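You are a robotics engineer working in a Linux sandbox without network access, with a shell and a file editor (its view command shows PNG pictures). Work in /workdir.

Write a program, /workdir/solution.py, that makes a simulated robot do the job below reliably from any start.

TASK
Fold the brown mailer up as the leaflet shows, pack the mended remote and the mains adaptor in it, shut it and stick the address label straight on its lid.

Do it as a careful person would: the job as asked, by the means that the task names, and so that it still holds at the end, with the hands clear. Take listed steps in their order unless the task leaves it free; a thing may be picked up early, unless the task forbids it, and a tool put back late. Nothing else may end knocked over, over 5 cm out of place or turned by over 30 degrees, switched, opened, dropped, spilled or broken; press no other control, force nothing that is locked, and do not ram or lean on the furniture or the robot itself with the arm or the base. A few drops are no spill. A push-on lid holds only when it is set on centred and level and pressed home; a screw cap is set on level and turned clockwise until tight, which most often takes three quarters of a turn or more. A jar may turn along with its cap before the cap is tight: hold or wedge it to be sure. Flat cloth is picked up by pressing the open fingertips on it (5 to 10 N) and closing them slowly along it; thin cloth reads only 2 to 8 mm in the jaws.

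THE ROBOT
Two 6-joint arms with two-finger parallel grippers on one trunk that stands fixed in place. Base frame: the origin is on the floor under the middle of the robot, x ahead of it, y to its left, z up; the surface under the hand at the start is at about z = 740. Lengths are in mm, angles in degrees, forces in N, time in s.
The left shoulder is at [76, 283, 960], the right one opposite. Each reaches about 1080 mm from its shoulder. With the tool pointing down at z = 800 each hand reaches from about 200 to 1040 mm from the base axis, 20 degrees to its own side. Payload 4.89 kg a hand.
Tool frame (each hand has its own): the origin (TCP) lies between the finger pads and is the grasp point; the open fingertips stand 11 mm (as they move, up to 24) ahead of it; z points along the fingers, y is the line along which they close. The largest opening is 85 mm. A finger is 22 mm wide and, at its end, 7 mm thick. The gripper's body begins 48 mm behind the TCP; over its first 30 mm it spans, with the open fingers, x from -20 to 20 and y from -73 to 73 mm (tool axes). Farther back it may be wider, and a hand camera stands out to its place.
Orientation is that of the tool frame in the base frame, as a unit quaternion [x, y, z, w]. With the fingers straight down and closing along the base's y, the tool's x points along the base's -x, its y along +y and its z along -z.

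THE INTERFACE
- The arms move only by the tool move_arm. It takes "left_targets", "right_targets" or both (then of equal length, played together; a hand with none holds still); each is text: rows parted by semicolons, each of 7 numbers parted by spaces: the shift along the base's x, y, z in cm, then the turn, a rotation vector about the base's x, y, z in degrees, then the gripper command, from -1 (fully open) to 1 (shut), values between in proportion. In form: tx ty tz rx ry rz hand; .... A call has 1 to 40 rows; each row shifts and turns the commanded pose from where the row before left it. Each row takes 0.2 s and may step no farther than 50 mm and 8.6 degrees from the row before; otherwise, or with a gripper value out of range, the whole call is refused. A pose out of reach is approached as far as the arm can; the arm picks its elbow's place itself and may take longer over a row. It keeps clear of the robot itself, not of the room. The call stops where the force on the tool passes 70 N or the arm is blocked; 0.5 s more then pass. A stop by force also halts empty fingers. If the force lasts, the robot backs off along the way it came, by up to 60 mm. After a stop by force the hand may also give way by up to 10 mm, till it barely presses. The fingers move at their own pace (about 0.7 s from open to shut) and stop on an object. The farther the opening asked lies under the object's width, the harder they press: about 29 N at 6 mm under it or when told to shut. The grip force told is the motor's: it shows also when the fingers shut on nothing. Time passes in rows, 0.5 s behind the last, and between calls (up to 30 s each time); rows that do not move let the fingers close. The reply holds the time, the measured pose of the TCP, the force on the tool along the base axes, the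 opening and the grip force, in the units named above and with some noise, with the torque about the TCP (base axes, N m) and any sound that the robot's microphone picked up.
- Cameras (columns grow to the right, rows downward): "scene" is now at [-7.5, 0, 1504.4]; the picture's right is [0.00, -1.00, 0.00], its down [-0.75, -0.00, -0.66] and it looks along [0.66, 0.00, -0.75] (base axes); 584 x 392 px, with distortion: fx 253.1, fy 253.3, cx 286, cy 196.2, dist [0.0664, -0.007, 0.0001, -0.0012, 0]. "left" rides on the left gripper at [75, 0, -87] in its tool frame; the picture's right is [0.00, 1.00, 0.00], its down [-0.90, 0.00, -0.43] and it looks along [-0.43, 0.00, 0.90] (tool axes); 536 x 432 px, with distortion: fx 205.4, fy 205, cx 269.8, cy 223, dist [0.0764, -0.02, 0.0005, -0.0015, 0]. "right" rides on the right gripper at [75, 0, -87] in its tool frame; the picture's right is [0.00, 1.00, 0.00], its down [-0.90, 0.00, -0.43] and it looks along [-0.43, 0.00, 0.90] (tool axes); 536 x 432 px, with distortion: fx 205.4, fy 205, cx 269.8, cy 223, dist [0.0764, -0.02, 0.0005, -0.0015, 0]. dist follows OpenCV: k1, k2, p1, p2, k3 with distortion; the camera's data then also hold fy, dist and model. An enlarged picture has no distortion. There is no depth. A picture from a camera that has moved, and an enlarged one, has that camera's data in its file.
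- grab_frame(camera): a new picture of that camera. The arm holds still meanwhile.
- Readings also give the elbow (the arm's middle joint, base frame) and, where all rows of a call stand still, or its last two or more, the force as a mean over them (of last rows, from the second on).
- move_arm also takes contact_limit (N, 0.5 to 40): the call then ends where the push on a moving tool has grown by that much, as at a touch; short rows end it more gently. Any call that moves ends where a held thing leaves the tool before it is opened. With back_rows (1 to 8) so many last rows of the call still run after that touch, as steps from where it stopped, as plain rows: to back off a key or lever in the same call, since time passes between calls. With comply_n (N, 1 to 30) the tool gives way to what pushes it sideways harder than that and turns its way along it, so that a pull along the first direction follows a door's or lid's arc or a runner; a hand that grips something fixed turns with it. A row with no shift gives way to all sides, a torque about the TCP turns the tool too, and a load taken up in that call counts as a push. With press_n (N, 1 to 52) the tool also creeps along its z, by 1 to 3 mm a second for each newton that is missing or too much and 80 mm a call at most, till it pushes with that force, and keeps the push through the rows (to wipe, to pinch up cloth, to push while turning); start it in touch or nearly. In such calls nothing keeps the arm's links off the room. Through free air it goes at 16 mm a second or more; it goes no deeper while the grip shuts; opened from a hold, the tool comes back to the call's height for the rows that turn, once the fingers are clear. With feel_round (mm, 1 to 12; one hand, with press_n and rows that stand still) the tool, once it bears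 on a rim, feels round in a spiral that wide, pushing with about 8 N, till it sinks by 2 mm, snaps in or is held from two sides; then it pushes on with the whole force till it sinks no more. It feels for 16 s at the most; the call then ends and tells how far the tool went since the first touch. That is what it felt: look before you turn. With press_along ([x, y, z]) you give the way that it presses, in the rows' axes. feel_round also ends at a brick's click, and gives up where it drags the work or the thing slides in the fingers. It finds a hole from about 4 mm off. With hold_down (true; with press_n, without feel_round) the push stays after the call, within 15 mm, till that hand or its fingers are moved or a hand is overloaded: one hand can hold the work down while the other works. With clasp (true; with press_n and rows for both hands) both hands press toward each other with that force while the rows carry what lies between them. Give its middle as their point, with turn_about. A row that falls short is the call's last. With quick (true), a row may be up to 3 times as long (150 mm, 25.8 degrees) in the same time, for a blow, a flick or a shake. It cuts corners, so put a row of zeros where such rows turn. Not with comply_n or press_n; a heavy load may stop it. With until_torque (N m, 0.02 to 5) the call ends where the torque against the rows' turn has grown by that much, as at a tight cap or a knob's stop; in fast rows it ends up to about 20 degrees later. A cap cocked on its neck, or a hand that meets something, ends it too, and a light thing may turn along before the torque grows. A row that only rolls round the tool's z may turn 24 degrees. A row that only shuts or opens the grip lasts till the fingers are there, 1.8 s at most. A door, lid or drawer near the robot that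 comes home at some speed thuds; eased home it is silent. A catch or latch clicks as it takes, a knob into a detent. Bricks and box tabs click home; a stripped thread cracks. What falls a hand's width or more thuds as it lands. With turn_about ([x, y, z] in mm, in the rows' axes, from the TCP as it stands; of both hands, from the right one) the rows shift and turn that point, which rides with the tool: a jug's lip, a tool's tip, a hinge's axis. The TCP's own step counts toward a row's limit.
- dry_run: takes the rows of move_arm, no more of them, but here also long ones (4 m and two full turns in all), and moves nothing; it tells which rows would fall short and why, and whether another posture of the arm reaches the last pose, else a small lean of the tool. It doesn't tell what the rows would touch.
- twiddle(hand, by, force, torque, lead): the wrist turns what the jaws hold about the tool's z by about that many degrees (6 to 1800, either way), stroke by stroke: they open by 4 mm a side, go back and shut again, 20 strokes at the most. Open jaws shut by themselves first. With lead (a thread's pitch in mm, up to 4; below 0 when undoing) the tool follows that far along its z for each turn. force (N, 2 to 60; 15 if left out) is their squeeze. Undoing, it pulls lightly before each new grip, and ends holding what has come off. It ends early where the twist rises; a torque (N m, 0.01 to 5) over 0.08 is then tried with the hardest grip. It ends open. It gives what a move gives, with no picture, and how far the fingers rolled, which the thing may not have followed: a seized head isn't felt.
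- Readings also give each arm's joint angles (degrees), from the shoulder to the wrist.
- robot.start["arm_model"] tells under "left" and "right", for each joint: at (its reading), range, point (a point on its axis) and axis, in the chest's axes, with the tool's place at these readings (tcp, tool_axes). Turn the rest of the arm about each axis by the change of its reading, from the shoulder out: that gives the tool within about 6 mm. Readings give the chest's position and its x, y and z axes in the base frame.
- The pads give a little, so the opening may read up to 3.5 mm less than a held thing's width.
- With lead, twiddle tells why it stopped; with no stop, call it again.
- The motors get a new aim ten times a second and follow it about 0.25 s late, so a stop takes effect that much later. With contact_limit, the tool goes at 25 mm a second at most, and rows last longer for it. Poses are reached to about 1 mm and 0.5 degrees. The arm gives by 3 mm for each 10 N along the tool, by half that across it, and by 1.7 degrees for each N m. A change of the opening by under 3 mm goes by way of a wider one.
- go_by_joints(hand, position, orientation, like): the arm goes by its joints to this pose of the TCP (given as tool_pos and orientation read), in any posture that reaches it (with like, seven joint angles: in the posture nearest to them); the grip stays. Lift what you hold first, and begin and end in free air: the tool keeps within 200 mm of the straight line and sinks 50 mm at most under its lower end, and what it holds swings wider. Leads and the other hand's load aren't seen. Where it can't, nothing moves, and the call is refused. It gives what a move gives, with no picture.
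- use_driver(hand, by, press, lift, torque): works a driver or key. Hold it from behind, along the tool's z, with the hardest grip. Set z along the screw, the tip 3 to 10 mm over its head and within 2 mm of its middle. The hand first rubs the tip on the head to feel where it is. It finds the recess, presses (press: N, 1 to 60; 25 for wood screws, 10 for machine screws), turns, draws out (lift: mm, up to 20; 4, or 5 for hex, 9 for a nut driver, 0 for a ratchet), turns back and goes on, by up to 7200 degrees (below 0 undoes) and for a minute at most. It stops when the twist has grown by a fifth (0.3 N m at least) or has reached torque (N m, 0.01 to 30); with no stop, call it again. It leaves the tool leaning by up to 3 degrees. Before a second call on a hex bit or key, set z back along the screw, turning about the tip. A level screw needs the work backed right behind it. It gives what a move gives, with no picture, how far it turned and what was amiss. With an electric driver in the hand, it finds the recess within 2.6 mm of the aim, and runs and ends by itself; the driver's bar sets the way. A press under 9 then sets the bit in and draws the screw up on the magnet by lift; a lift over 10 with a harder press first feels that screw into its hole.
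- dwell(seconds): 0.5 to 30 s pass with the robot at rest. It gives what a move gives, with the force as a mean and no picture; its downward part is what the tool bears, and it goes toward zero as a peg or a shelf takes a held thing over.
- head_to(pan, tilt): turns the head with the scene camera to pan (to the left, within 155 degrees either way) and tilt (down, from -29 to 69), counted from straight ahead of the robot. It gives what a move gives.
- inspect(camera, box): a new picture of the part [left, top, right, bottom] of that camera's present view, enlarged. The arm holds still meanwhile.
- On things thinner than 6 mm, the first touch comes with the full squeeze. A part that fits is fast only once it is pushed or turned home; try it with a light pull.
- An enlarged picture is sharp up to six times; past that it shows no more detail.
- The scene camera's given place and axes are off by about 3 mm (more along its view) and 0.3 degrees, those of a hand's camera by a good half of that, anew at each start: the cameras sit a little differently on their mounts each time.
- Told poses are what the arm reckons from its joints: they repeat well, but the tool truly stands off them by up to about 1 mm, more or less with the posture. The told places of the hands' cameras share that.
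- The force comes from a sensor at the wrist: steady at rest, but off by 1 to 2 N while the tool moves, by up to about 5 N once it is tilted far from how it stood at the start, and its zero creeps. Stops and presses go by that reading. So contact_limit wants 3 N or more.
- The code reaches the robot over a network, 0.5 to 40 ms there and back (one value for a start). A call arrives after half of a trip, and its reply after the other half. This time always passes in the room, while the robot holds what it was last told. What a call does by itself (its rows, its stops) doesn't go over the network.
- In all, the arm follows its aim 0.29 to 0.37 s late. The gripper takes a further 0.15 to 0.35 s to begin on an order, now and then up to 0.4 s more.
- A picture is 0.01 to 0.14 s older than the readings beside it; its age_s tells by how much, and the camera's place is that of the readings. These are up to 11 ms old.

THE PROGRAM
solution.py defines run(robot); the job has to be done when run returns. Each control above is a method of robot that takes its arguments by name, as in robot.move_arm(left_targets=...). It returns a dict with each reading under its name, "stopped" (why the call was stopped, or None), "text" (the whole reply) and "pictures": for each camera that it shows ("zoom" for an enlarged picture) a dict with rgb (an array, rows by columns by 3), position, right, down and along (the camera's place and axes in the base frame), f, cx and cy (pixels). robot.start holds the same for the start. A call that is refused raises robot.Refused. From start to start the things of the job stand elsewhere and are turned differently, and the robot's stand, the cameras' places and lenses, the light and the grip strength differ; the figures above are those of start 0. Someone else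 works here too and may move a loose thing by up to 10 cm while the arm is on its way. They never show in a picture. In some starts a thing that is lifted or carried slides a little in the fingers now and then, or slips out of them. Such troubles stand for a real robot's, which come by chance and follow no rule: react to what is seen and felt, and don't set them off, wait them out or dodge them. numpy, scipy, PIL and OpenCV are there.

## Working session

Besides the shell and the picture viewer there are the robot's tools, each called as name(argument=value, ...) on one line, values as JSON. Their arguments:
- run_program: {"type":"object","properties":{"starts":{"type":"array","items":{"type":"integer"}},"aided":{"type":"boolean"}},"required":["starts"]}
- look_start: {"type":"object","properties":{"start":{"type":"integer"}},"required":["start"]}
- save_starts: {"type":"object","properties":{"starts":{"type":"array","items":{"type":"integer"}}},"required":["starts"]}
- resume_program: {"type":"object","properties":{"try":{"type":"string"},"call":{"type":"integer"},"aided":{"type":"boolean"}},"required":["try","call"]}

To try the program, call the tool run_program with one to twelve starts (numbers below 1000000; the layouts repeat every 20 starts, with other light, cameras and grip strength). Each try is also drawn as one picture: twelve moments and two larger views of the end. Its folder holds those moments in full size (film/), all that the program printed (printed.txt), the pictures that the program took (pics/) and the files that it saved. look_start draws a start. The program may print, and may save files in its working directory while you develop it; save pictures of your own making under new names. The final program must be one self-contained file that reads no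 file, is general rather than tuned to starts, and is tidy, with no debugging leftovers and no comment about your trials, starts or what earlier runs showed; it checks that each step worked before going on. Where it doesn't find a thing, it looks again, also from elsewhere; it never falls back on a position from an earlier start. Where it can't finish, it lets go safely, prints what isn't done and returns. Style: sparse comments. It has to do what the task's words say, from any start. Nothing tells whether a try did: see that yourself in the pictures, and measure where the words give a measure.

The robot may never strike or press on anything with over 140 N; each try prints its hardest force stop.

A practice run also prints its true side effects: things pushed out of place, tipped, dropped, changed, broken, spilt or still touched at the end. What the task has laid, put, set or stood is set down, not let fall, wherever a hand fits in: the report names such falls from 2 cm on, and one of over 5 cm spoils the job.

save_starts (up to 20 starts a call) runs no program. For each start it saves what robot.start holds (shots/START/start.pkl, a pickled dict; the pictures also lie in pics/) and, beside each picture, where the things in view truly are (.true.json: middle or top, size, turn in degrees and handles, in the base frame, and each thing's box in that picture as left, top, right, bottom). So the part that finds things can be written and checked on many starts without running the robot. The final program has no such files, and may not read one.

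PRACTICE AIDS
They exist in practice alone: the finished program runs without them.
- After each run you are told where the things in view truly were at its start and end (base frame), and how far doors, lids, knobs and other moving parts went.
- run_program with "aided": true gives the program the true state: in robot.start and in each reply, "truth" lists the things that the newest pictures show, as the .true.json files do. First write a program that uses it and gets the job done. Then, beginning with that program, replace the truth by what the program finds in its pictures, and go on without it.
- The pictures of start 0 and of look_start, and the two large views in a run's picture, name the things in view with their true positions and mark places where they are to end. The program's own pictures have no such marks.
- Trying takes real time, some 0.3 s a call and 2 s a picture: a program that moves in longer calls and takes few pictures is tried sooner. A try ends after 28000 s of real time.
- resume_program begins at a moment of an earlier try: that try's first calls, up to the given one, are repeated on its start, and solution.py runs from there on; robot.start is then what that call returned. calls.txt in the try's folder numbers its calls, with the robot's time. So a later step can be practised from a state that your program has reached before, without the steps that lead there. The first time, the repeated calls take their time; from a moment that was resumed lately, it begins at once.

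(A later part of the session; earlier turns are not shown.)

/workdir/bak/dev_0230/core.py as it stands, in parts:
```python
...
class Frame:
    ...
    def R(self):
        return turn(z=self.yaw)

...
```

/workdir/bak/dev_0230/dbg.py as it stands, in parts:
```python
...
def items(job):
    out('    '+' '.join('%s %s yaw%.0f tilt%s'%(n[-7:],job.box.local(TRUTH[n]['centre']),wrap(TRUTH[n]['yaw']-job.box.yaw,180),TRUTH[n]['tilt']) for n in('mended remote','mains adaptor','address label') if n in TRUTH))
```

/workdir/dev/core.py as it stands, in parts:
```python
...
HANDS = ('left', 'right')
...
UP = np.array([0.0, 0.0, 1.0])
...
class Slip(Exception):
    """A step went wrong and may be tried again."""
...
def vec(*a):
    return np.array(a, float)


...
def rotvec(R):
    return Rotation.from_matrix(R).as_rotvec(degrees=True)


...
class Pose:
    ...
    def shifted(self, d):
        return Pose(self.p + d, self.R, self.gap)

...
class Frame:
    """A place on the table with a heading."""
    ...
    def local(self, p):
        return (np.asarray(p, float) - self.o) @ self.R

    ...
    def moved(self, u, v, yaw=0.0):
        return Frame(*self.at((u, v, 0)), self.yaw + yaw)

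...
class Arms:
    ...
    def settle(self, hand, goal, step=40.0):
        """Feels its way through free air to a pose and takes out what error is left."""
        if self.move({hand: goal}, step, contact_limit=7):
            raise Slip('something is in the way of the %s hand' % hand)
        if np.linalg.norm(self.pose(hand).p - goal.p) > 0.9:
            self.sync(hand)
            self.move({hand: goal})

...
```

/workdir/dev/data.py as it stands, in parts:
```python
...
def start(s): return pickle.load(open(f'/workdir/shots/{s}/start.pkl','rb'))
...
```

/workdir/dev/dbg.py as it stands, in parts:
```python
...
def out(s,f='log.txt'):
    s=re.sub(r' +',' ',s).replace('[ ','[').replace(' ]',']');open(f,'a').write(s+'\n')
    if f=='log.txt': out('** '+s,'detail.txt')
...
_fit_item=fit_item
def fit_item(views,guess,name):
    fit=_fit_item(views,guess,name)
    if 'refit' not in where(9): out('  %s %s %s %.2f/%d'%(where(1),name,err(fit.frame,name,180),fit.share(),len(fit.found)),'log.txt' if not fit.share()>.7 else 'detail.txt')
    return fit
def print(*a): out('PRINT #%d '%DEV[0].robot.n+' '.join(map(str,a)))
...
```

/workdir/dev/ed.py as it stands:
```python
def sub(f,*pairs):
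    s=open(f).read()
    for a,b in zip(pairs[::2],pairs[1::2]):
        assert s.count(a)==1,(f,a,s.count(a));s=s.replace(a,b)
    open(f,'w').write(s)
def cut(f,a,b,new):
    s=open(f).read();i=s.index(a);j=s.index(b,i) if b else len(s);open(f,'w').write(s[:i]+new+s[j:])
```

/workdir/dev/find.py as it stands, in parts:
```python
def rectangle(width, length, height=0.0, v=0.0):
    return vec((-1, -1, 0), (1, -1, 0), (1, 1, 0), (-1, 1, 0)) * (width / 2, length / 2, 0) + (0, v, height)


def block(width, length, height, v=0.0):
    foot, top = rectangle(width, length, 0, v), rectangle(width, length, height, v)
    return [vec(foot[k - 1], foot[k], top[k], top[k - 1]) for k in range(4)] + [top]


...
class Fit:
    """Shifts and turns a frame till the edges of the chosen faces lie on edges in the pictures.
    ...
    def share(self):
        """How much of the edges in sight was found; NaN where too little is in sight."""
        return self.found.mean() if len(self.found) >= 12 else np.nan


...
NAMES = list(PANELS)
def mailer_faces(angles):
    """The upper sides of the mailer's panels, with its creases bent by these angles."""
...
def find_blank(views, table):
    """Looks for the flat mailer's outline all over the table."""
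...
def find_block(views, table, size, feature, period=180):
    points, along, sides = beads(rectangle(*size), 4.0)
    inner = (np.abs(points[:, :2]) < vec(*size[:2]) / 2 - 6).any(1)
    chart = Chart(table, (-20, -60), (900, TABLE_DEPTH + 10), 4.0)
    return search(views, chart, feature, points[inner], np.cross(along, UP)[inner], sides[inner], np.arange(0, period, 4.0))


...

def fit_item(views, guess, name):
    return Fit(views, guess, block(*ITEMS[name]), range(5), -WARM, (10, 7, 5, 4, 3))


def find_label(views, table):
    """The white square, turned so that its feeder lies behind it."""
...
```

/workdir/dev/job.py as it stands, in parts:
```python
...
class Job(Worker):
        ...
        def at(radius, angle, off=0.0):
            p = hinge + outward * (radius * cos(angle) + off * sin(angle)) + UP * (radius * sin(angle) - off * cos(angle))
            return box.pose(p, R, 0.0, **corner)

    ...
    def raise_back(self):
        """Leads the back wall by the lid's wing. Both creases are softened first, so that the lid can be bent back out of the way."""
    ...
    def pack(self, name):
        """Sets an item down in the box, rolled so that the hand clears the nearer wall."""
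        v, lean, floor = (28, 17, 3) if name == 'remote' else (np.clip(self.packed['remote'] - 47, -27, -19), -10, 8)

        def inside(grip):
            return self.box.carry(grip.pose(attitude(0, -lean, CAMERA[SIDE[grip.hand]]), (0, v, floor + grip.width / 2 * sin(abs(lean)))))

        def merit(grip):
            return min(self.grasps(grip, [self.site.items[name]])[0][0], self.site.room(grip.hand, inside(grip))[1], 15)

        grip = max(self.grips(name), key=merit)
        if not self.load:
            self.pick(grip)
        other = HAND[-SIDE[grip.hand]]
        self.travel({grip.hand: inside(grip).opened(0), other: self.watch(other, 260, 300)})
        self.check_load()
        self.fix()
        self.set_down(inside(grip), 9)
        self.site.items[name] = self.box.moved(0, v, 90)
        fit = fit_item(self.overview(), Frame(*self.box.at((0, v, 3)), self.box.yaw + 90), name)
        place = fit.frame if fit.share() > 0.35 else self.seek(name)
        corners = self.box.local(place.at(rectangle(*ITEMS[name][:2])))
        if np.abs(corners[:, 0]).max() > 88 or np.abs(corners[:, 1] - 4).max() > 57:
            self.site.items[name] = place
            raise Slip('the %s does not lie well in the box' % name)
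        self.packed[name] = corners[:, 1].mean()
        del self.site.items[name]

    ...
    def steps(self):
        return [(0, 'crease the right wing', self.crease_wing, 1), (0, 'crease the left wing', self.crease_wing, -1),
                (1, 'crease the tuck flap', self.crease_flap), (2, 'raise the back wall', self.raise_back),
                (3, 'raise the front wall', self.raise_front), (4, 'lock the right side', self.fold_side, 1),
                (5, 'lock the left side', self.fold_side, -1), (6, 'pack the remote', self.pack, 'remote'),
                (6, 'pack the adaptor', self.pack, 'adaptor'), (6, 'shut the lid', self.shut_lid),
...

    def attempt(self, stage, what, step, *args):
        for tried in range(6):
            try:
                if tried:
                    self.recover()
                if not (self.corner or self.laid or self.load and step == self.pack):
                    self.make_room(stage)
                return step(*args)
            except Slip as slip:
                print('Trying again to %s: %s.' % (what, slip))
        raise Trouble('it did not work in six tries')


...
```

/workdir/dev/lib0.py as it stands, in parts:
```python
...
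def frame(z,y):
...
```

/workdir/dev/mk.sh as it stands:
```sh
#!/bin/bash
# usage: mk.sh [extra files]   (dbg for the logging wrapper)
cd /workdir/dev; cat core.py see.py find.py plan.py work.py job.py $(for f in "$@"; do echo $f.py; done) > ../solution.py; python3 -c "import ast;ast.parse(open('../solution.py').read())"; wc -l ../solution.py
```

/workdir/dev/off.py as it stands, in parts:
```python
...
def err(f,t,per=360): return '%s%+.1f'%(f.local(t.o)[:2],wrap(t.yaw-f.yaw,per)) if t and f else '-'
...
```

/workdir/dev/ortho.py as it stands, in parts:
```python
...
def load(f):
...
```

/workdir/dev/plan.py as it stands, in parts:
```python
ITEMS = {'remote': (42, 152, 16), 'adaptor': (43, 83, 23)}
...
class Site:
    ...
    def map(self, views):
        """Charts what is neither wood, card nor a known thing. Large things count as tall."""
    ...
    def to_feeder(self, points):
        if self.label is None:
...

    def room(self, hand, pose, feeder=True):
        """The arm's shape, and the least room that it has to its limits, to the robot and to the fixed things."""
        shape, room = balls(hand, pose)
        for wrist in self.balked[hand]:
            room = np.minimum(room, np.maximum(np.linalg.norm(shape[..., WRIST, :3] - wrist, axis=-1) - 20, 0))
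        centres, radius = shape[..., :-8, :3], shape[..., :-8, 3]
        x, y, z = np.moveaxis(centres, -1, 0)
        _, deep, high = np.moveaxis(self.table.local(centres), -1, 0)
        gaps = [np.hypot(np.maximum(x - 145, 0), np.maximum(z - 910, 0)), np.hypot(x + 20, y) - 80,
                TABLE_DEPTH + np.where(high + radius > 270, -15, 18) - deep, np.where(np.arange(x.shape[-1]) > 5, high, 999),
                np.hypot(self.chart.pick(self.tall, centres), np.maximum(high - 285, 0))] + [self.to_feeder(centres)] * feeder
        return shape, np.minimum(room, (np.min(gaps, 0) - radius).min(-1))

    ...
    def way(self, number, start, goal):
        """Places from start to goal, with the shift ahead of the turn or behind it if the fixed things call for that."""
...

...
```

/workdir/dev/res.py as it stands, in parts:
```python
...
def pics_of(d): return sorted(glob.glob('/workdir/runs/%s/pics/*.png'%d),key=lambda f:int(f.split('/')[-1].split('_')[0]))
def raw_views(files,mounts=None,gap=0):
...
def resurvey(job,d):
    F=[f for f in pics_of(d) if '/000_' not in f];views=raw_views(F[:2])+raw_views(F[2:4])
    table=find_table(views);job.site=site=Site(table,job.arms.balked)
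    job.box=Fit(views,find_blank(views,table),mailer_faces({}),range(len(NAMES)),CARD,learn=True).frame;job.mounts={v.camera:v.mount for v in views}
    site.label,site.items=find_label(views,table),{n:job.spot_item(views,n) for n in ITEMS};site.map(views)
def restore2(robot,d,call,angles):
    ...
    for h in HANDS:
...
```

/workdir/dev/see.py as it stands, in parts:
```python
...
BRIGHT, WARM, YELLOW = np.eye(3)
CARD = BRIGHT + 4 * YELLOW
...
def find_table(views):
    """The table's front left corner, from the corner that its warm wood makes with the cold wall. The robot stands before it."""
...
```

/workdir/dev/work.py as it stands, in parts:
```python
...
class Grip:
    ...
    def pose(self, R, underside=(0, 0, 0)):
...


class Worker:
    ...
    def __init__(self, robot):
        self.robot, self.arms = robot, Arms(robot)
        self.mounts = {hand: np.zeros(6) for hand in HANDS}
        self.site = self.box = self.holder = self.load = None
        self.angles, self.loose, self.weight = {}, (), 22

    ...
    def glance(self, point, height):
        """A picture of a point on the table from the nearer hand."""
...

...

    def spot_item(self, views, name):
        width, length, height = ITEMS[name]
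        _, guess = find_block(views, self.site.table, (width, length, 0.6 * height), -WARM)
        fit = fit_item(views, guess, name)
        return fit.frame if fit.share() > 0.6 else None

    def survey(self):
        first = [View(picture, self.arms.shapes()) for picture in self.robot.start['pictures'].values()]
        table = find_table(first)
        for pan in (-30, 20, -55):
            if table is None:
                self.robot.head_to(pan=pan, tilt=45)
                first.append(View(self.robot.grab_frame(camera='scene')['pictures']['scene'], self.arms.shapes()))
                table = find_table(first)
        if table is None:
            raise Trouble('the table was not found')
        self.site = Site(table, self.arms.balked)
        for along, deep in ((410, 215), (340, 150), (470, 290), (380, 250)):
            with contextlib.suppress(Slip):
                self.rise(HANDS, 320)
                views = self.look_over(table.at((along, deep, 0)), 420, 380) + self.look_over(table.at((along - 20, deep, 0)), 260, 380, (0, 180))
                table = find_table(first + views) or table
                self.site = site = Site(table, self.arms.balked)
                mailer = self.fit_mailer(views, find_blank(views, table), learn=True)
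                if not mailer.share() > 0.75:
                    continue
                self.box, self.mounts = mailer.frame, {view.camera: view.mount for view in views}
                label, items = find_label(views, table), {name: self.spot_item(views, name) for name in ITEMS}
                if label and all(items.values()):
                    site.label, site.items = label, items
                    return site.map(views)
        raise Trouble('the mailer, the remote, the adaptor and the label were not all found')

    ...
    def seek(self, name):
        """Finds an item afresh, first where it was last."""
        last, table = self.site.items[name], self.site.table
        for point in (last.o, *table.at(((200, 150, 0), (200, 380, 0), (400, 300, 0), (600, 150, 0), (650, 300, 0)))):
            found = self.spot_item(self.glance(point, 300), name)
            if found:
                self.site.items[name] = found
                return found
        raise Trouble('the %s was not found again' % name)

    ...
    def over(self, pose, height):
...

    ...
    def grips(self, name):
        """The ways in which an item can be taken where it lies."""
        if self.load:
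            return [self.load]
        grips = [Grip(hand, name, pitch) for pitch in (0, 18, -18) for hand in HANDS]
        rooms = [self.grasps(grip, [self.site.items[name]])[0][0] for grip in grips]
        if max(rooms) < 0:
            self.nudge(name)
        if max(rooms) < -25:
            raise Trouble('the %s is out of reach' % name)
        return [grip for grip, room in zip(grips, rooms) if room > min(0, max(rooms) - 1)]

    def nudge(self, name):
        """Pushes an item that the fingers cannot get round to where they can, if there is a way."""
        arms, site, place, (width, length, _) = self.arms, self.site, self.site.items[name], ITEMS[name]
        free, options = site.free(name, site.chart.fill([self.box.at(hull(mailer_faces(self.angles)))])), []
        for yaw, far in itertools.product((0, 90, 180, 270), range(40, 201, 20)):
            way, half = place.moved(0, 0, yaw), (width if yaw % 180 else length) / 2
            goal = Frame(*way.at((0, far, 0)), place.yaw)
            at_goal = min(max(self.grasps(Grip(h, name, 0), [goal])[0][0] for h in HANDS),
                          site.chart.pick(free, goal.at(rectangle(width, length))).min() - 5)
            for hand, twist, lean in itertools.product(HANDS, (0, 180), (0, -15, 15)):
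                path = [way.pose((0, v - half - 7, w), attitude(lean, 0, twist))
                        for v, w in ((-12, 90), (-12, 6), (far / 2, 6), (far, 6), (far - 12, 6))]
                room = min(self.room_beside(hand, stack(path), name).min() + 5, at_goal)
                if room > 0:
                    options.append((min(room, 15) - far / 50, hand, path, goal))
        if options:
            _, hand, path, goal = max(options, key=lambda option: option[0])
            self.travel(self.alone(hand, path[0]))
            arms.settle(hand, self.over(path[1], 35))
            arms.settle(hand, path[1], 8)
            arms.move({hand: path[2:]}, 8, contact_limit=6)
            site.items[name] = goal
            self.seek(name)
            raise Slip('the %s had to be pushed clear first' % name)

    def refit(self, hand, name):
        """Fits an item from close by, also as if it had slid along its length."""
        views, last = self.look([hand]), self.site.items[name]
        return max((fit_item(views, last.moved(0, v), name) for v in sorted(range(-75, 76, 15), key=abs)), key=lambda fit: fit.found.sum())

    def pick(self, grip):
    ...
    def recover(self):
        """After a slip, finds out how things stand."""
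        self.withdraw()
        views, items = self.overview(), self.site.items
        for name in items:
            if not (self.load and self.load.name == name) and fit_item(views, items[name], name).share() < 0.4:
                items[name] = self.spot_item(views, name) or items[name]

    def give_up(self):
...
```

View /workdir/pics/m.jpg

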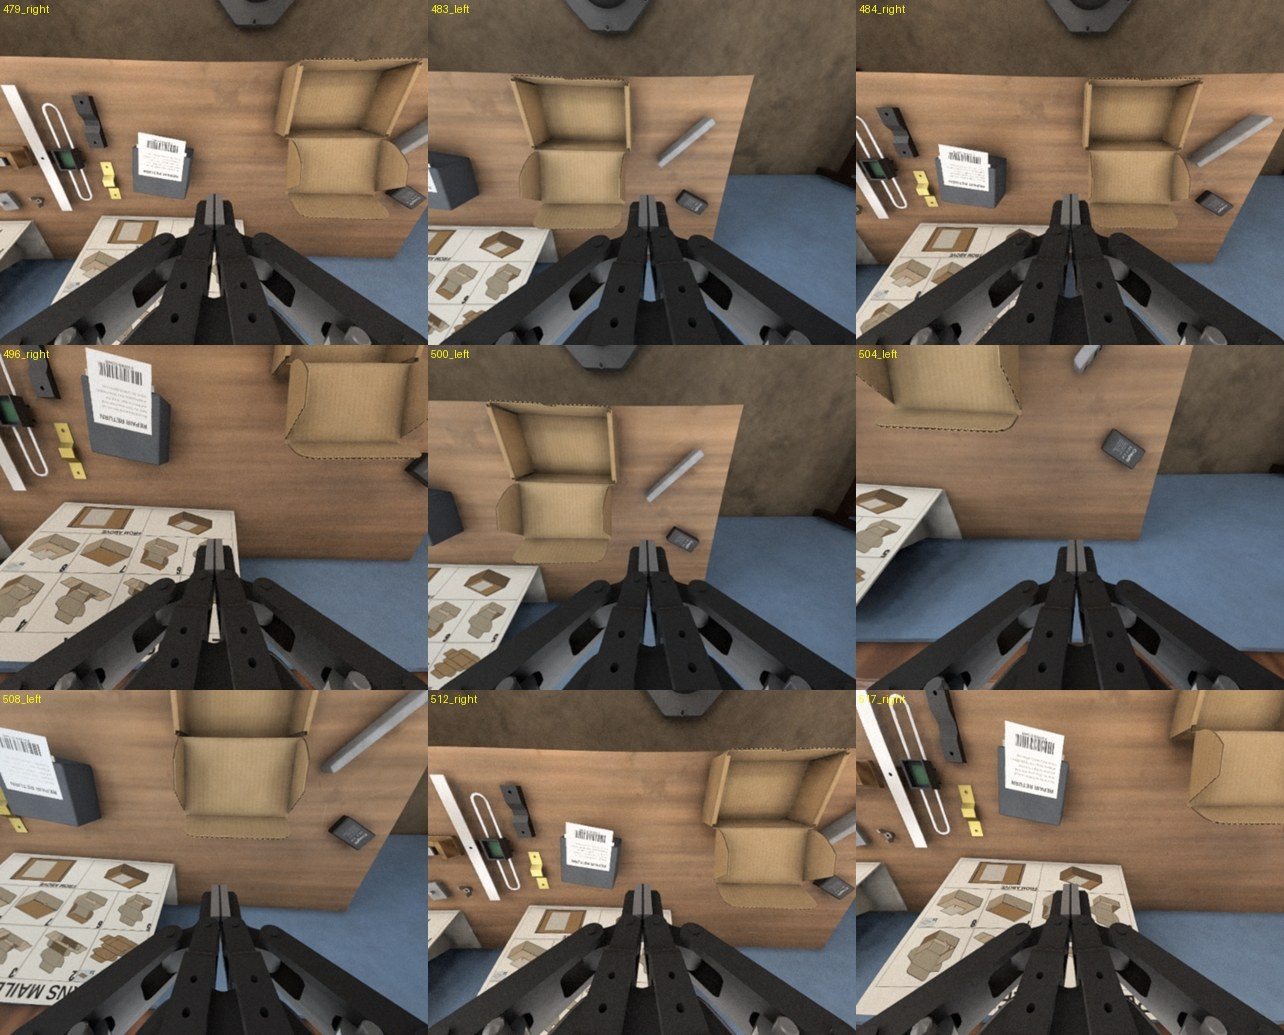

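```bash
cd /workdir/dev; cat > t29.py <<'E'
from off import *
class J: pass
d='079_start200';F=[f for f in pics_of(d) if '/000_' not in f];views=raw_views(F[:2])+raw_views(F[2:4])
table=find_table(views);Fit(views,find_blank(views,table),mailer_faces({}),range(len(NAMES)),CARD,learn=True);mounts={v.camera:v.mount for v in views}
T={'remote':Frame(619,265,740,43),'adaptor':Frame(793,309,740,-30)}
for f in F[-13:]:
    V=raw_views([f],mounts);o=f.split('/')[-1][:-4]
    for name in ITEMS:
        w,l,h=ITEMS[name]
        for size in ((w,l,h),(h,l,w)):
            sc,g=find_block(V,table,(size[0],l,.6*size[2]),-WARM);fit=Fit(V,g,block(*size),range(5),-WARM,(10,7,5,4,3))
            o+=' |%s%d %s %.2f/%d'%(name[0],size[0],re.sub(' +',' ',err(fit.frame,T[name],180)),fit.share(),len(fit.found))
    print(o)
E
python3 t29.py
```

```text
463_left |r42 [ 0.1 10.6]+10.2 0.25/144 |r16 [-0.6 2.3]+0.5 0.92/156 |a43 [ 104. -138.9]+81.5 0.12/108 |a23 [156.6 -80.8]-73.0 0.89/110
467_left |r42 [-3.1 -5.1]-6.8 0.34/146 |r16 [-0.3 -0.3]+0.5 0.97/123 |a43 [ 114.6 -116.6]+80.5 0.28/107 |a23 [138.3 -96.7]-89.7 0.33/97
471_left |r42 [-503.7 157.3]+81.1 0.15/118 |r16 [-295.5 486.6]+45.7 0.43/87 |a43 [ 1.1 -0.7]-0.5 0.97/108 |a23 [ 1.1 -3.1]-13.4 0.31/110
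475_left |r42 [-247.4 630.5]+52.9 0.51/101 |r16 [-213.5 701.1]+40.6 0.27/119 |a43 [1.8 0.6]-0.8 0.86/101 |a23 [ 3.4 -5. ]-18.3 0.34/97
479_right |r42 [-267.6 567.2]+53.9 0.63/86 |r16 [-218.8 716. ]+41.0 0.18/83 |a43 [ 1.6 -8.2]-0.8 0.80/90 |a23 [762.5 211.5]+88.1 0.34/87
483_left |r42 [ 0.4 -8.2]+0.3 0.37/147 |r16 [-0. -0.3]+0.4 0.96/123 |a43 [ 112.5 -116.4]+80.5 0.28/107 |a23 [ 131.7 -107.6]+85.9 0.31/96
484_right |r42 [-10.4 0.1]+0.2 0.73/119 |r16 [-313.9 645.9]+49.3 0.03/118 |a43 [ 1.3 -4.8]+0.2 0.86/101 |a23 [748.7 230.8]+89.8 0.28/85
496_right |r42 [-234.9 580.5]+53.4 0.50/146 |r16 [-296.5 471.8]+45.9 0.31/125 |a43 [461.9 611.4]-74.8 0.53/100 |a23 [181.4 754. ]-51.4 0.36/109
500_left |r42 [-3.2 -5.9]-6.3 0.38/146 |r16 [-0.2 -0.4]+0.6 0.97/123 |a43 [160.7 23.4]-45.3 0.27/108 |a23 [138.4 -96.2]-89.3 0.36/97
504_left |r42 [-489.1 191. ]+77.4 0.18/114 |r16 [-296.6 485.9]+45.8 0.44/86 |a43 [ 1.2 -1.2]-0.5 0.98/108 |a23 [ 1. -3.5]-13.3 0.32/110
508_left |r42 [-242. 632.1]+52.4 0.55/102 |r16 [-209.4 701.3]+40.3 0.29/119 |a43 [1.6 0.3]-0.7 0.86/101 |a23 [ 3.3 -6. ]-18.6 0.30/96
512_right |r42 [-739.5 -14.7]-46.5 0.38/121 |r16 [-223.2 711.9]+41.6 0.18/84 |a43 [ 1.8 -2.7]-0.8 0.85/94 |a23 [760.3 223.4]+88.7 0.25/88
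517_right |r42 [-243.4 567.3]+53.8 0.41/146 |r16 [-296.6 469.4]+46.0 0.32/97 |a43 [528.3 551.3]-81.6 0.52/101 |a23 [771.7 169.1]+84.8 0.38/97
```

```bash
cd /workdir/dev; python3 - <<'E'
from ed import *
sub('find.py',"""def fit_item(views, guess, name):
    return Fit(views, guess, block(*ITEMS[name]), range(5), -WARM, (10, 7, 5, 4, 3))""",
"""def fit_item(views, guess, size):
    return Fit(views, guess, block(*size), range(5), -WARM, (10, 7, 5, 4, 3))""")
sub('plan.py',"""    def room(self, hand, pose, feeder=True):""",
'''    def is_taken(self, point, name):
        """Whether something other than this item is known to lie at a point."""
        others = [np.abs(frame.local(point)[:2]) < vec(*ITEMS[other][:2]) / 2 for other, frame in self.items.items() if other != name]
        return min(self.chart.pick(self.clutter, point), self.to_feeder(point)) < 6 or any(map(all, others))

    def room(self, hand, pose, feeder=True):''')
cut('work.py',"    def spot_item(self, views, name):","    def survey(self):",'''    def spot_item(self, views, name, on_edge=False):
        """How well the item's shape fits, and where; None if it is not in the pictures."""
        width, length, height = size = ITEMS[name][::-1 if on_edge else 1]
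        fit = fit_item(views, find_block(views, self.site.table, (width, length, 0.6 * height), -WARM)[1], size)
        return fit if fit.share() > 0.6 and not self.site.is_taken(fit.frame.o, name) else None

''')
sub('work.py',"""                label, items = find_label(views, table), {name: self.spot_item(views, name) for name in ITEMS}
                if label and all(items.values()):
                    site.label, site.items = label, items
""","""                label, fits = find_label(views, table), {name: self.spot_item(views, name) for name in ITEMS}
                if label and all(fits.values()):
                    site.label, site.items = label, {name: fit.frame for name, fit in fits.items()}
""",
'''        """How well the item's shape fits, and where; None if it is not in the pictures."""
''','',
"self.site = self.box = self.holder = self.load = None","self.site = self.box = self.holder = self.load = self.on_edge = None",
'''        """Finds an item afresh, first where it was last."""
''','''        """Finds an item afresh, first where it was last. After a fall it may stand on its edge."""
''',
"""            found = self.spot_item(self.glance(point, 300), name)
            if found:
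                self.site.items[name] = found
                return found
""","""            views = self.glance(point, 300)
            flat, standing = self.spot_item(views, name), self.spot_item(views, name, True)
            if flat or standing:
                fit = max(filter(None, (flat, standing)), key=Fit.share)
                self.site.items[name], self.on_edge = fit.frame, name if fit is standing else None
                return fit.frame
""",
"""        if max(rooms) < 0:
            self.nudge(name)
""","""        if self.on_edge == name:
            self.nudge(name, ITEMS[name][::-1], ((90, 33), (270, 33)), 32, 20)
        elif max(rooms) < 0:
            self.nudge(name, ITEMS[name], itertools.product((0, 90, 180, 270), range(40, 201, 20)), 6, 0)
""",
'''    def nudge(self, name):
        """Pushes an item that the fingers cannot get round to where they can, if there is a way."""
        arms, site, place, (width, length, _) = self.arms, self.site, self.site.items[name], ITEMS[name]
''','''    def nudge(self, name, size, strokes, height, slack):
        """Pushes an item to where the fingers can get round it, if one of the strokes does. Pushed high up, it tips flat."""
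        arms, site, place, (width, length, _) = self.arms, self.site, self.site.items[name], size
''',
"for yaw, far in itertools.product((0, 90, 180, 270), range(40, 201, 20)):\n            way","for yaw, far in strokes:\n            way",
"site.chart.pick(free, goal.at(rectangle(width, length))).min() - 5)","site.chart.pick(free, goal.at(rectangle(*ITEMS[name][:2]))).min() - 9)",
"for v, w in ((-12, 90), (-12, 6), (far / 2, 6), (far, 6), (far - 12, 6))]","for v, w in ((-12, 90), *[(v, height) for v in (-12, far / 2, far, far - 12)])]",
"""                if room > 0:
                    options""","""                if room > -slack:
                    options""",
"arms.settle(hand, self.over(path[1], 35))","arms.settle(hand, path[1].shifted(UP * 29))",
"raise Slip('the %s had to be pushed clear first' % name)","raise Slip('the %s had to be pushed into a better place first' % name)",
"fit_item(views, last.moved(0, v), name)","fit_item(views, last.moved(0, v), ITEMS[name])",
"""        for name in items:
            if not (self.load and self.load.name == name) and fit_item(views, items[name], name).share() < 0.4:
                items[name] = self.spot_item(views, name) or items[name]
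""","""        for name in set(items) - {self.on_edge, self.load and self.load.name}:
            fit = fit_item(views, items[name], ITEMS[name]).share() < 0.4 and self.spot_item(views, name)
            if fit:
                items[name] = fit.frame
""")
sub('job.py',"self.box.yaw + 90), name)","self.box.yaw + 90), ITEMS[name])","for tried in range(6):","for tried in range(8):","in six tries","in eight tries")
sub('dbg.py',"""def fit_item(views,guess,name):
    fit=_fit_item(views,guess,name)
""","""def fit_item(views,guess,size):
    fit=_fit_item(views,guess,size);name='remote' if size[1]>100 else 'adaptor'
""")
sub('res.py',"{n:job.spot_item(views,n) for n in ITEMS}","{n:job.spot_item(views,n).frame for n in ITEMS}")
E
cat > x.py <<'E'

def test(robot):
    t=robot.start['time_s']
    if t<600:
        job=restore2(robot,'079_start201',283,{('wing',-1):96,('wing',1):96,'flap':53})
        out('grip %s %s'%(job.arms.reply['left_grip_force'],job.arms.reply['right_grip_force']))
        mv=job.arms.move
        def slow(paths,step=40.,**k):
            p=paths.get('right')
            if len(paths)==1 and isinstance(p,list) and len(p)>12 and step==10:
                for i in range(0,len(p),4):
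                    r=mv({'right':p[i:i+4]},step,**k);now=job.arms.pose('right')
                    out('  aimerr %s rot %s T%s'%(job.box.R.T@(now.p-job.arms.aim['right'].p),rotvec(job.box.R.T@now.R@job.arms.aim['right'].R.T@job.box.R),vec(*job.arms.reply['right_ft_torque'])@job.box.R),'detail.txt')
                return r
            return mv(paths,step,**k)
        job.arms.move=slow
        try: job.raise_back()
        except Slip as e: out('slip %s'%e)
    else:
        A={('wing',-1):96,('wing',1):96,'flap':53,'front':85,'back':85,'lid':-64}
        for s in(-1,1): A.update({('ear',s,-1):88,('ear',s,1):88,('wall',s):90,('top',s):90,('inner',s):90})
        job=restore2(robot,'079_start200',423,A);job.site.items['remote']=Frame(600,340,740,0)
        job.seek('remote');out('on edge %s'%job.on_edge);job.recover()
        job.attempt(*job.steps()[7])
E
./mk.sh dbg res x; cut -c1-60 ../runs/079_start200/calls.txt | sed -n '392,424p' | awk '{printf "%s:%s:%s ",$1,$2,substr($4,1,3)}'; cat > t30.py <<'E'
from off import *
import types
class A: balked={h:[] for h in HANDS}
job=Job.__new__(Job);job.arms=A;d='079_start200';resurvey(job,d);F=pics_of(d)
T={'remote':Frame(619,265,740,43),'adaptor':Frame(793,309,740,-30)};job.site.items=dict(T)
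for f in F[-13:]:
    V=raw_views([f],job.mounts);o=f.split('/')[-1][:-4]
    for name in ITEMS:
        for e in (False,True):
            fit=job.spot_item(V,name,e)
            if fit: o+=' |%s%d %s %.2f'%(name[0],e,re.sub(' +',' ',err(fit.frame,T[name],180)),fit.share())
    print(o)
E
python3 t30.py
```

```text
1901 ../solution.py
392:771.8:gra 393:771.9:gra 394:772.7:dry 395:775.4:mov 396:776.5:dwe 397:776.5:gra 398:783.3:mov 399:784.2:mov 400:785.2:dwe 401:785.2:gra 402:786.9:mov 403:789.0:mov 404:791.2:mov 405:792.2:dwe 406:792.2:gra 407:794.1:mov 408:795.8:mov 409:795.9:dry 410:798.3:mov 411:800.0:mov 412:800.1:dry 413:803.4:mov 414:804.4:dwe 415:804.4:gra 416:806.0:dry 417:807.6:mov 418:808.6:dwe 419:808.6:gra 420:809.8:dry 421:811.5:mov 422:812.5:dwe 423:812.6:gra 424:814.1:dry 463_left |r1 [-0.6 2.3]+0.5 0.92
467_left |r1 [-0.3 -0.3]+0.5 0.97
471_left |a0 [ 1.1 -0.7]-0.5 0.97
475_left |a0 [1.8 0.6]-0.8 0.86
479_right |r0 [-267.6 567.2]+53.9 0.63 |a0 [ 1.6 -8.2]-0.8 0.80
483_left |r1 [-0. -0.3]+0.4 0.96
484_right |r0 [-10.4 0.1]+0.2 0.73 |a0 [ 1.3 -4.8]+0.2 0.86
496_right
500_left |r1 [-0.2 -0.4]+0.6 0.97
504_left |a0 [ 1.2 -1.2]-0.5 0.98
508_left |a0 [1.6 0.3]-0.7 0.86
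512_right |a0 [ 1.8 -2.7]-0.8 0.85
517_right
```

```bash
cd /workdir/dev; cat >> t30.py <<'E'
V=raw_views([F[-9]],job.mounts);fit=job.spot_item(V,'remote');p=fit.frame.o;s=job.site;print(p,s.to_feeder(p),s.chart.pick(s.clutter,p),s.label.local(p))
E
python3 t30.py | tail -1; grep -hE '^ +(spot_item|seek)' ../runs/07[0-6]*/log.txt ../runs/07[0-6]*/detail.txt | grep -oE '(remote|adaptor) .*' | awk '{print $NF}' | cut -d/ -f1 | sort -n | uniq -c | tr '\n' ' '
```

```text
[ 774.9 -342.5  740. ] 16.01889145807698 112.0 [  7. 112.   0.]
      1 0.76       2 0.82       1 0.83       2 0.85       3 0.87       4 0.88       1 0.89       5 0.90       2 0.91       2 0.92       3 0.93       2 0.94       3 0.95       1 0.96       5 0.97       6 0.98       7 0.99 
```

```bash
cd /workdir/dev; python3 - <<'E'
from ed import *
sub('plan.py',"min(self.chart.pick(self.clutter, point), self.to_feeder(point)) < 6","min(self.chart.pick(self.clutter, point), self.to_feeder(point) - 14) < 6")
sub('work.py',"if fit.share() > 0.6 and not self.site.is_taken","if fit.share() > 0.66 and not self.site.is_taken")
E
sed -i "s/restore2(robot,'079_start200',423,A)/restore2(robot,'079_start200',415,A)/" x.py; ./mk.sh dbg res x
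```

```text
1901 ../solution.py
```

resume_program(try="079_start201", call=283, aided=true)

```text
start 201: the program ran to its end; ended at 564 s after 60 calls; force stops 2, the hardest at 70 N; side effects: none; picture: runs/080_start201/film.png
truly, at the start (base frame, mm): brown mailer middle [626.0, 85.0, 741.0], turned -51.0 degrees; mended remote middle [556.0, 398.0, 748.0], turned -31.0 degrees; brown mailer inside top [629.0, 87.0, 743.0], turned -51.0 degrees; mains adaptor middle [365.0, 296.0, 751.0], turned -59.0 degrees; address label middle [869.0, -36.0, 815.0], turned -62.0 degrees; brown mailer right front ear middle [634.0, -68.0, 741.0], turned to -0.0 degrees (shut 90.0, open 0.0); brown mailer front wall middle [555.0, 27.0, 741.0], turned to 0.0 degrees (shut 90.0, open 0.0); brown mailer left lid wing middle [696.0, 288.0, 741.0], turned to 0.0 degrees (shut 90.0, open 0.0); brown mailer left back ear middle [618.0, 238.0, 741.0], turned to 0.0 degrees (shut 90.0, open 0.0); brown mailer left inner wall middle [497.0, 244.0, 741.0], turned to 0.0 degrees (shut 90.0, open 0.0); brown mailer right outer wall middle [710.0, -19.0, 741.0], turned to -0.0 degrees (shut 90.0, open 0.0); brown mailer left wall top middle [519.0, 217.0, 741.0], turned to 0.0 degrees (shut 90.0, open 0.0); brown mailer right wall top middle [732.0, -47.0, 741.0], turned to 0.0 degrees (shut 90.0, open 0.0); brown mailer right inner wall middle [755.0, -74.0, 741.0], turned to 0.0 degrees (shut 90.0, open 0.0); brown mailer left outer wall middle [542.0, 189.0, 741.0], turned to -0.0 degrees (shut 90.0, open 0.0); brown mailer left front ear middle [478.0, 124.0, 741.0], turned to -0.0 degrees (shut 90.0, open 0.0)
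truly, at the end (base frame, mm): brown mailer middle [523.0, 248.0, 741.0], turned -105.0 degrees; mended remote middle [581.0, 539.0, 748.0], turned -90.0 degrees; brown mailer inside top [527.0, 247.0, 743.0], turned -105.0 degrees; mains adaptor middle [306.0, 243.0, 751.0], turned -135.0 degrees; address label middle [869.0, -36.0, 815.0], turned -62.0 degrees; brown mailer tuck flap middle [660.0, 212.0, 923.0], turned to 53.2 degrees (shut 90.0, open 0.0); brown mailer right lid wing middle [596.0, 136.0, 862.0], turned to 89.9 degrees (shut 90.0, open 0.0); brown mailer lid middle [638.0, 218.0, 848.0], turned to -9.6 degrees (shut 90.0, open 0.0); brown mailer left lid wing middle [642.0, 308.0, 862.0], turned to 94.5 degrees (shut 90.0, open 0.0); brown mailer right back ear middle [561.0, 110.0, 770.0], turned to 0.2 degrees (shut 90.0, open 0.0); brown mailer back wall middle [594.0, 230.0, 771.0], turned to 65.2 degrees (shut 90.0, open 0.0); brown mailer left front ear middle [468.0, 391.0, 742.0], turned to 0.1 degrees (shut 90.0, open 0.0); brown mailer front wall middle [435.0, 272.0, 742.0], turned to 0.8 degrees (shut 90.0, open 0.0); brown mailer left back ear middle [624.0, 349.0, 770.0], turned to 0.2 degrees (shut 90.0, open 0.0); brown mailer left outer wall middle [557.0, 377.0, 742.0], turned to 0.4 degrees (shut 90.0, open 0.0); brown mailer left wall top middle [567.0, 412.0, 742.0], turned to -0.2 degrees (shut 90.0, open 0.0)
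truly, parts that move: brown mailer right front ear turns from 90 (shut) to 0 (open) degrees: -0 at the start, -0 to 0.1 on the way, 0.1 at the end; brown mailer front wall turns from 90 (shut) to 0 (open) degrees: 0 at the start, 0 to 0.9 on the way, 0.8 at the end; brown mailer left lid wing turns from 90 (shut) to 0 (open) degrees: 0 at the start, 0 to 160.4 on the way, 94.5 at the end; brown mailer left back ear turns from 90 (shut) to 0 (open) degrees: 0 at the start, 0 to 0.3 on the way, 0.2 at the end; brown mailer left inner wall turns from 90 (shut) to 0 (open) degrees: 0 at the start, 0 to 0.4 on the way, 0.1 at the end; brown mailer right outer wall turns from 90 (shut) to 0 (open) degrees: -0 at the start, -0.1 to 0.2 on the way, 0.1 at the end; brown mailer left wall top turns from 90 (shut) to 0 (open) degrees: 0 at the start, -0.3 to 0 on the way, -0.2 at the end; brown mailer right wall top turns from 90 (shut) to 0 (open) degrees: 0 at the start, -1 to 1.2 on the way, 0.9 at the end
```

```bash
cd /workdir/runs; d=$(ls -d *_start201 | tail -1); echo $d; cat $d/log.txt | cut -c1-200 | head; grep -v '^\*\*' $d/detail.txt | cut -c1-200 | head -90
```

```text
080_start201
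grip 15.8 16.3
 read #343 bW 84/65 Lid -42/-9
slip the card does not stay as it was folded
 spot_item remote [-53.3 134.7]-58.9 0.99/372
 spot_item adaptor [-13.4 79.9]-76.3 0.92/241
#284 t476 test/restore2 box[-192.4 22.3]-53.7 LLidw=95 RLidw=94 T=53 
#288 t479 test/raise_back/travel l[-25.1 -15. 89.6] F[1 1 1] g0.0 r[90.2 173. 89.8] F[1 1 0] g39.9 box[0. 0.]+0.0 
#289 t480 test/raise_back/fix box[0. 0.]+0.0 
raise_back/fix #291 t480 [0. 0.]+0.0>[-0.9 -0.8]+0.1 0.94/207
#292 t482 test/raise_back/settle r[89.6 173. 106.1] F[2 1 0] g39.9 box[-0.9 -0.8]+0.1 
#293 t486 raise_back/hold/settle l[-25.7 -14.8 15.7] F[1 1 1] g0.0 box[-0.9 -0.8]+0.1 
#294 t486 test/raise_back/hold l[-26. -14.2 7.7] F[1 2 6] g0.0 box[-0.9 -0.8]+0.1 
#295 t488 raise_back/hold/bear l[-26. -14.2 7.3] F[2 -1 21] g0.0 box[-0.9 -0.8]+0.1 
#296 t489 raise_back/hold/bear l[-26.1 -14.5 7.4] F[1 1 34] g0.0 box[-0.9 -0.8]+0.1 
#297 t490 raise_back/hold/pin l[-26.1 -14.4 7.4] F[1 1 32] g0.0 box[-0.9 -0.8]+0.1 
#298 t491 test/raise_back/fix l[-26. -14.2 7.4] F[1 1 32] g0.0 box[-0.9 -0.6]+0.1 
raise_back/fix #299 t491 [-0.9 -0.6]+0.1>[-1. -0.3]+0.0 0.94/98
#300 t496 test/raise_back/settle l[-26.2 -14. 7.4] F[1 1 34] g0.0 r[90.1 172.8 13.] F[1 1 0] g39.9 box[-1. -0.3]+0.0 
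#301 t496 test/raise_back/settle l[-26.2 -14. 7.4] F[1 1 35] g0.0 r[88.6 173.4 12.] F[1 1 1] g39.9 box[-1. -0.3]+0.0 
#302 t498 raise_back/pinch/grip l[-26.2 -14. 7.4] F[1 1 35] g0.0 r[87.7 172.2 10.5] F[-2 0 0] g3.3 box[-1. -0.3]+0.0 RLidw=90 
#303 t500 test/raise_back l[-26.2 -14.1 7.4] F[2 1 34] g0.0 r[88. 168.7 25.9] F[-1 3 2] g3.3 box[-1. -0.3]+0.0 Lid=10 bW=4 
 aimerr [-1.3 1.6 1.1] rot [-0.3 -0. -0.] T[-0.2 0.2 0.1]
#304 t501 test/raise_back l[-26.1 -15. 7.3] F[1 -1 35] g0.0 r[89.6 159.1 42.] F[1 10 2] g3.3 box[-0.8 -1.2]+0.0 Lid=22 bW=8 
 aimerr [0.2 4.5 1.8] rot [0.7 -0.1 -0.4] T[0.2 -0.1 0.]
#305 t502 test/raise_back l[-26.1 -15.3 7.3] F[1 -2 35] g0.0 r[90.1 140.9 50.5] F[1 8 2] g2.6 box[-0.5 -2.2]-1.0 Lid=52 bW=4 
 aimerr [0.6 4.2 1.3] rot [0.7 -0. -0.5] T[0.5 -0.2 -0.2]
#306 t503 test/raise_back l[-26.1 -15.3 7.3] F[1 -2 35] g0.0 r[90. 125.2 51.4] F[0 5 1] g3.3 box[-0.5 -2.2]-1.0 Lid=73 bW=2 
 aimerr [0.6 3.5 0.7] rot [0.5 0.1 -0.5] T[0.5 -0.1 -0.2]
#307 t507 test/raise_back l[-26.1 -15.3 7.3] F[1 -2 35] g0.0 box[-0.5 -2.2]-1.0 
#308 t508 test/raise_back l[-26.2 -15.2 7.3] F[0 -3 35] g0.0 r[90.3 138. 48.6] F[2 0 0] g3.3 box[-0.5 -2.2]-1.0 Lid=57 
 aimerr [0.7 1.3 -0.4] rot [0.2 -0.3 -0.5] T[0.2 -0.2 -0.2]
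#309 t510 test/raise_back l[-26.3 -15.1 7.3] F[0 -2 35] g0.0 r[89.8 154.4 39.2] F[3 -2 -1] g2.6 box[-0.8 -1.2]+0.0 Lid=34 
 aimerr [0.3 -0. -0.6] rot [-0.5 -0.4 -0.6] T[-0.1 -0.1 -0.]
#310 t511 test/raise_back l[-26.4 -14.8 7.3] F[0 -2 35] g0.0 r[89. 166. 23.4] F[3 -3 -1] g2.6 box[-0.8 -1.2]+0.0 Lid=14 
 aimerr [-0.5 -1.4 -0.9] rot [-0.1 -0.4 -0.2] T[-0.2 0.1 0.]
#311 t512 test/raise_back l[-26.5 -14.5 7.3] F[0 0 35] g0.0 r[88.5 167.1 28.8] F[-1 -4 -4] g3.3 box[-1. -0.3]+0.0 Lid=5 bW=7 
 aimerr [-0.9 -1.1 -2.] rot [-0.1 -0.2 -0.] T[0. 0.1 0.]
#312 t514 test/raise_back l[-26.5 -14.2 7.2] F[1 0 35] g0.0 r[88.3 154.8 57.5] F[-3 -2 -6] g3.3 box[-1. -0.3]+0.0 Lid=10 bW=21 
 aimerr [-0.9 -1. -2.9] rot [0.3 0.2 0.1] T[0. 0.1 0.1]
#313 t515 test/raise_back l[-26.4 -14.2 7.3] F[1 1 35] g0.0 r[88.1 135.5 82.6] F[-4 -3 -8] g3.3 box[-1. -0.3]+0.0 bW=36 
 aimerr [-1.2 0.3 -2.8] rot [0.1 -0. -0.2] T[-0. 0. 0.1]
#314 t517 test/raise_back l[-26.4 -14.1 7.4] F[1 0 36] g0.0 r[88.3 108.5 102.1] F[-4 -2 -9] g3.3 box[-1. -0.3]+0.0 bW=53 
 aimerr [-1.1 -0. -1.6] rot [0.1 -0. -0.3] T[0.1 -0.1 0.1]
#315 t518 test/raise_back l[-26.4 -14.1 7.3] F[2 0 35] g0.0 r[88.9 78.6 111.8] F[-2 -1 -10] g3.3 box[-1. -0.3]+0.0 bW=70 
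 aimerr [-0.5 0.9 -1.7] rot [-0.1 0.1 -0.4] T[0.2 -0.2 -0.1]
#316 t519 test/raise_back l[-26.4 -14.1 7.5] F[2 1 35] g0.0 r[88.9 71. 113.8] F[-2 -1 -10] g3.3 box[-1. -0.3]+0.0 bW=73 
 aimerr [-0.4 1.5 -0.7] rot [-0.3 0.1 -0.2] T[0.3 -0.1 -0.1]
#317 t522 test/raise_back l[-26.3 -14.3 7.5] F[1 1 34] g0.0 box[-1. -0.3]+0.0 
#318 t524 test/raise_back l[-26.3 -14.3 7.3] F[1 0 34] g0.0 r[88.9 92.6 108.8] F[-2 -3 -10] g3.3 box[-1. -0.3]+0.0 Lid=7 bW=64 
 aimerr [-0.4 -0.4 -1.1] rot [-0.3 0. -0.2] T[0.1 -0.2 -0.1]
#319 t525 test/raise_back l[-26.4 -13.9 7.2] F[2 1 32] g0.0 r[88.1 121.3 95.6] F[-2 -6 -9] g3.3 box[-1. -0.3]+0.0 Lid=3 bW=50 
 aimerr [-1.1 -0.4 -0.8] rot [-0.5 0.3 0.1] T[-0. -0.1 0.1]
#320 t527 test/raise_back l[-26.4 -13.8 7.2] F[1 0 35] g0.0 r[87.9 143.4 77.8] F[-2 -5 -6] g3.3 box[-1. -0.3]+0.0 Lid=-4 bW=38 
 aimerr [-1.4 -1.4 1.1] rot [0.2 0.2 -0.3] T[-0.1 0. 0.2]
#321 t528 test/raise_back l[-26.5 -13.7 7.2] F[2 1 34] g0.0 r[88. 158.6 57.9] F[-3 -4 -3] g3.3 box[-1. -0.3]+0.0 Lid=-16 bW=31 
 aimerr [-1.3 0.2 2.] rot [0.2 0.1 -0.1] T[-0. 0.2 0.1]
#322 t530 test/raise_back l[-26.5 -13.7 7.2] F[2 1 34] g0.0 r[88. 156.7 60.1] F[-2 4 -1] g3.3 box[-1. -0.3]+0.0 Lid=-26 bW=36 
 aimerr [-1.2 3.3 3.6] rot [0.5 0.2 -0.1] T[0.1 0.3 0.]
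#323 t531 test/raise_back l[-26.4 -14. 7.2] F[1 1 34] g0.0 r[88.7 140.3 78.4] F[1 9 5] g3.3 box[-1. -0.3]+0.0 Lid=-29 bW=50 
 aimerr [-0.5 5.8 6.8] rot [0.8 0.2 -0.1] T[0.2 0.2 -0.]
#324 t532 test/raise_back l[-26.4 -14. 7.2] F[1 1 34] g0.0 r[88.8 116.9 95.9] F[2 10 11] g3.3 box[-1. -0.3]+0.0 bW=64 
 aimerr [-0.4 6.9 10.3] rot [0.7 0.1 -0.3] T[0.1 -0. 0.1]
#325 t534 test/raise_back l[-26.4 -14.2 7.2] F[0 1 34] g0.0 r[88.4 89.5 103.8] F[4 9 15] g3.3 box[-1. -0.3]+0.0 Lid=-15 bW=73 
 aimerr [-0.8 5.7 12.5] rot [1.4 0.3 -0.5] T[0.3 -0. 0.1]
#326 t535 test/raise_back l[-26.5 -14.2 7.2] F[0 1 34] g0.0 r[88.4 62.1 104.5] F[7 5 23] g3.3 box[-1. -0.3]+0.0 Lid=-22 T=57 bW=90 
 aimerr [-0.8 4.2 16.] rot [1.1 0.6 -0.6] T[0.4 0.1 0.1]
#327 t536 test/raise_back l[-26.5 -14.2 7.2] F[0 1 34] g0.0 r[88.4 36.4 96.3] F[10 -4 28] g3.3 box[-1. -0.3]+0.0 Lid=-34 T=65 bW=108 
 aimerr [-0.6 0.4 17.9] rot [0.7 0.7 -0.5] T[0.3 0.2 0.]
#328 t538 test/raise_back l[-26.5 -14.1 7.2] F[0 2 32] g0.0 r[88.2 19.9 89.3] F[10 -15 34] g3.3 box[-1. -0.3]+0.0 Lid=-42 bW=121 
 aimerr [-0.9 -4.4 21.4] rot [0.5 0.8 -0.6] T[-0.1 0. -0.]
#329 t545 test/raise_back l[-26.8 -13.7 7.2] F[0 3 32] g0.0 box[-1. -0.3]+0.0 Lid=-44 bW=124 
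#330 t547 test/raise_back l[-26.7 -13.8 7.2] F[0 2 33] g0.0 r[87.7 38.5 96.] F[4 -4 19] g3.3 box[-1. -0.3]+0.0 Lid=-34 bW=108 
 aimerr [-1.3 0.4 14.3] rot [0.2 0.8 -0.2] T[0.2 -0.1 0.]
#331 t548 test/raise_back l[-26.8 -13.7 7.2] F[0 2 34] g0.0 r[87.8 64.3 99.1] F[-1 1 4] g3.3 box[-1. -0.3]+0.0 Lid=-23 bW=89 
 aimerr [-1.2 1.6 5.4] rot [0.3 0.7 -0.] T[0.1 0. 0.1]
#332 t549 test/raise_back l[-26.8 -13.7 7.2] F[1 1 35] g0.0 r[87.8 90.2 94.4] F[-3 -3 -8] g3.3 box[-1. -0.3]+0.0 Lid=-12 T=66 bW=70 
 aimerr [-1.2 -1.1 -1.8] rot [-0.4 0.6 -0.1] T[-0.1 0.3 0.1]
#333 t550 test/raise_back l[-26.7 -13.7 7.2] F[1 1 35] g0.0 r[87.8 96.6 92.4] F[-4 -5 -9] g3.3 box[-1.3 0.7]+0.0 Lid=-10 bW=65 
 aimerr [-1.3 -2. -2.8] rot [-0.6 0.4 -0.1] T[-0.1 0.3 0.1]
#334 t551 test/raise_back l[-26.7 -13.7 7.5] F[2 2 35] g0.0 box[-1.3 0.7]+0.0 
#335 t554 raise_back/let_go/grip l[-26.6 -13.6 7.4] F[1 2 34] g0.0 r[88.4 96.8 94.6] F[2 1 2] g39.9 box[-1.3 0.7]+0.0 
#336 t556 test/raise_back/let_go l[-26.7 -13.7 7.4] F[1 2 34] g0.0 r[89.1 95.8 156.] F[1 1 0] g39.9 box[-1.3 0.7]+0.0 T=53 
#337 t557 travel/rise/let_up l[-25.4 -15.3 17.6] F[1 1 1] g0.0 box[-0.5 -0.5]+0.0 
#338 t560 overview/travel/rise l[-25.4 -14.3 182.2] F[1 1 1] g0.0 r[89.1 96.1 180.6] F[1 0 0] g39.9 box[-0.5 -0.5]+0.0 
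#340 t563 overview/overview/travel l[-69.6 -70.6 300.1] F[-1 0 0] g0.0 r[68.6 149.6 300.] F[0 0 0] g0.0 box[-0.5 -0.5]+0.0 
#341 t564 raise_back/overview/overview box[-0.5 -0.5]+0.0 
overview/<genexpr> #343 t564 [-0.5 -0.5]+0.0>[-0.8 -0.6]+0.1 0.94/288
overview/<genexpr> #343 t564 [-0.5 -0.5]+0.0>[-0.8 -0.6]+0.1 0.94/288
```

```bash
cd /workdir/runs; for d in 07[0-6]_*; do g=$(grep -m1 '^\*\* grip\|^grip' $d/detail.txt 2>/dev/null| cut -c1-20); r=$(grep -m1 'read.*bW' $d/log.txt 2>/dev/null); [ -n "$r" ] && echo "$d $g $r $(grep -E '^#.*raise_back ' $d/detail.txt | sed -n '5,6p' | grep -oE 'r\[[^]]*\] F\[[^]]*\]|Lid=-?[0-9]+|bW=[0-9]+' | tr '\n' ' ')"; done | sort -k3 -n | cut -c1-190
```

```text
076_start89 grip 16.2 16.5  read #247 bW 84/81 Lid -63/-62 r[90.1 37. 84.5] F[2 2 10] Lid=-96 bW=140 r[90.2 26.5 76.7] F[5 5 17] Lid=-101 bW=150 
076_start98 grip 16.5 17.6  read #316 bW 84/81 Lid -63/-62 r[90.1 36.5 85.2] F[5 2 10] Lid=-96 bW=139 r[90. 26.1 78.6] F[6 4 18] Lid=-100 bW=148 
076_start84 grip 17.2 16.6  read #236 bW 84/81 Lid -63/-62 r[89.8 36. 85.1] F[1 2 10] Lid=-96 bW=140 r[89.8 26.1 78.8] F[3 3 19] Lid=-100 bW=149 
076_start86 grip 18.6 19.8  read #270 bW 84/81 Lid -63/-62 r[89.6 36.9 85.7] F[3 3 9] Lid=-96 bW=140 r[89.6 26.6 79.3] F[4 4 18] Lid=-100 bW=149 
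076_start85 grip 19.1 18.8  read #218 bW 84/81 Lid -63/-63 r[89.5 36.8 85.7] F[2 3 9] Lid=-96 bW=139 r[89.3 25.9 79.3] F[2 3 18] Lid=-100 bW=148 
071_start43 grip 19.6 19.1  read #452 bW 84/82 Lid -70/-67 r[90.4 37.6 82.3] F[4 4 10] Lid=-102 bW=142 r[90.3 28. 74.6] F[4 7 18] Lid=-107 bW=152 
076_start92 grip 19.9 21.9  read #234 bW 77/82 Lid -70/-65 r[89.9 37.7 82.8] F[5 3 12] Lid=-99 bW=141 r[89.8 26.8 75.5] F[5 6 19] Lid=-104 bW=152 
076_start80 grip 29.6 30.2  read #192 bW 84/83 Lid -70/-68 r[89.7 37.6 83.6] F[4 5 8] Lid=-100 bW=141 r[89.7 26.6 77.] F[5 6 17] Lid=-104 bW=151 
076_start94 grip 30.5 32.2  read #262 bW 84/83 Lid -70/-67 r[89.3 38.3 83.4] F[4 5 11] Lid=-100 bW=141 r[89.3 27.5 77.6] F[4 6 21] Lid=-103 bW=150 
076_start90 grip 30.6 30.5  read #265 bW 84/80 Lid -70/-63 r[89.3 37.5 85.2] F[0 6 8] Lid=-97 bW=139 r[89.3 26.6 79.2] F[2 6 18] Lid=-100 bW=149 
076_start93 grip 35.8 35.2  read #232 bW 84/84 Lid -70/-69 r[89.8 37.4 82.8] F[5 6 11] Lid=-102 bW=142 r[89.7 25.6 74.7] F[5 6 17] Lid=-108 bW=154 
```

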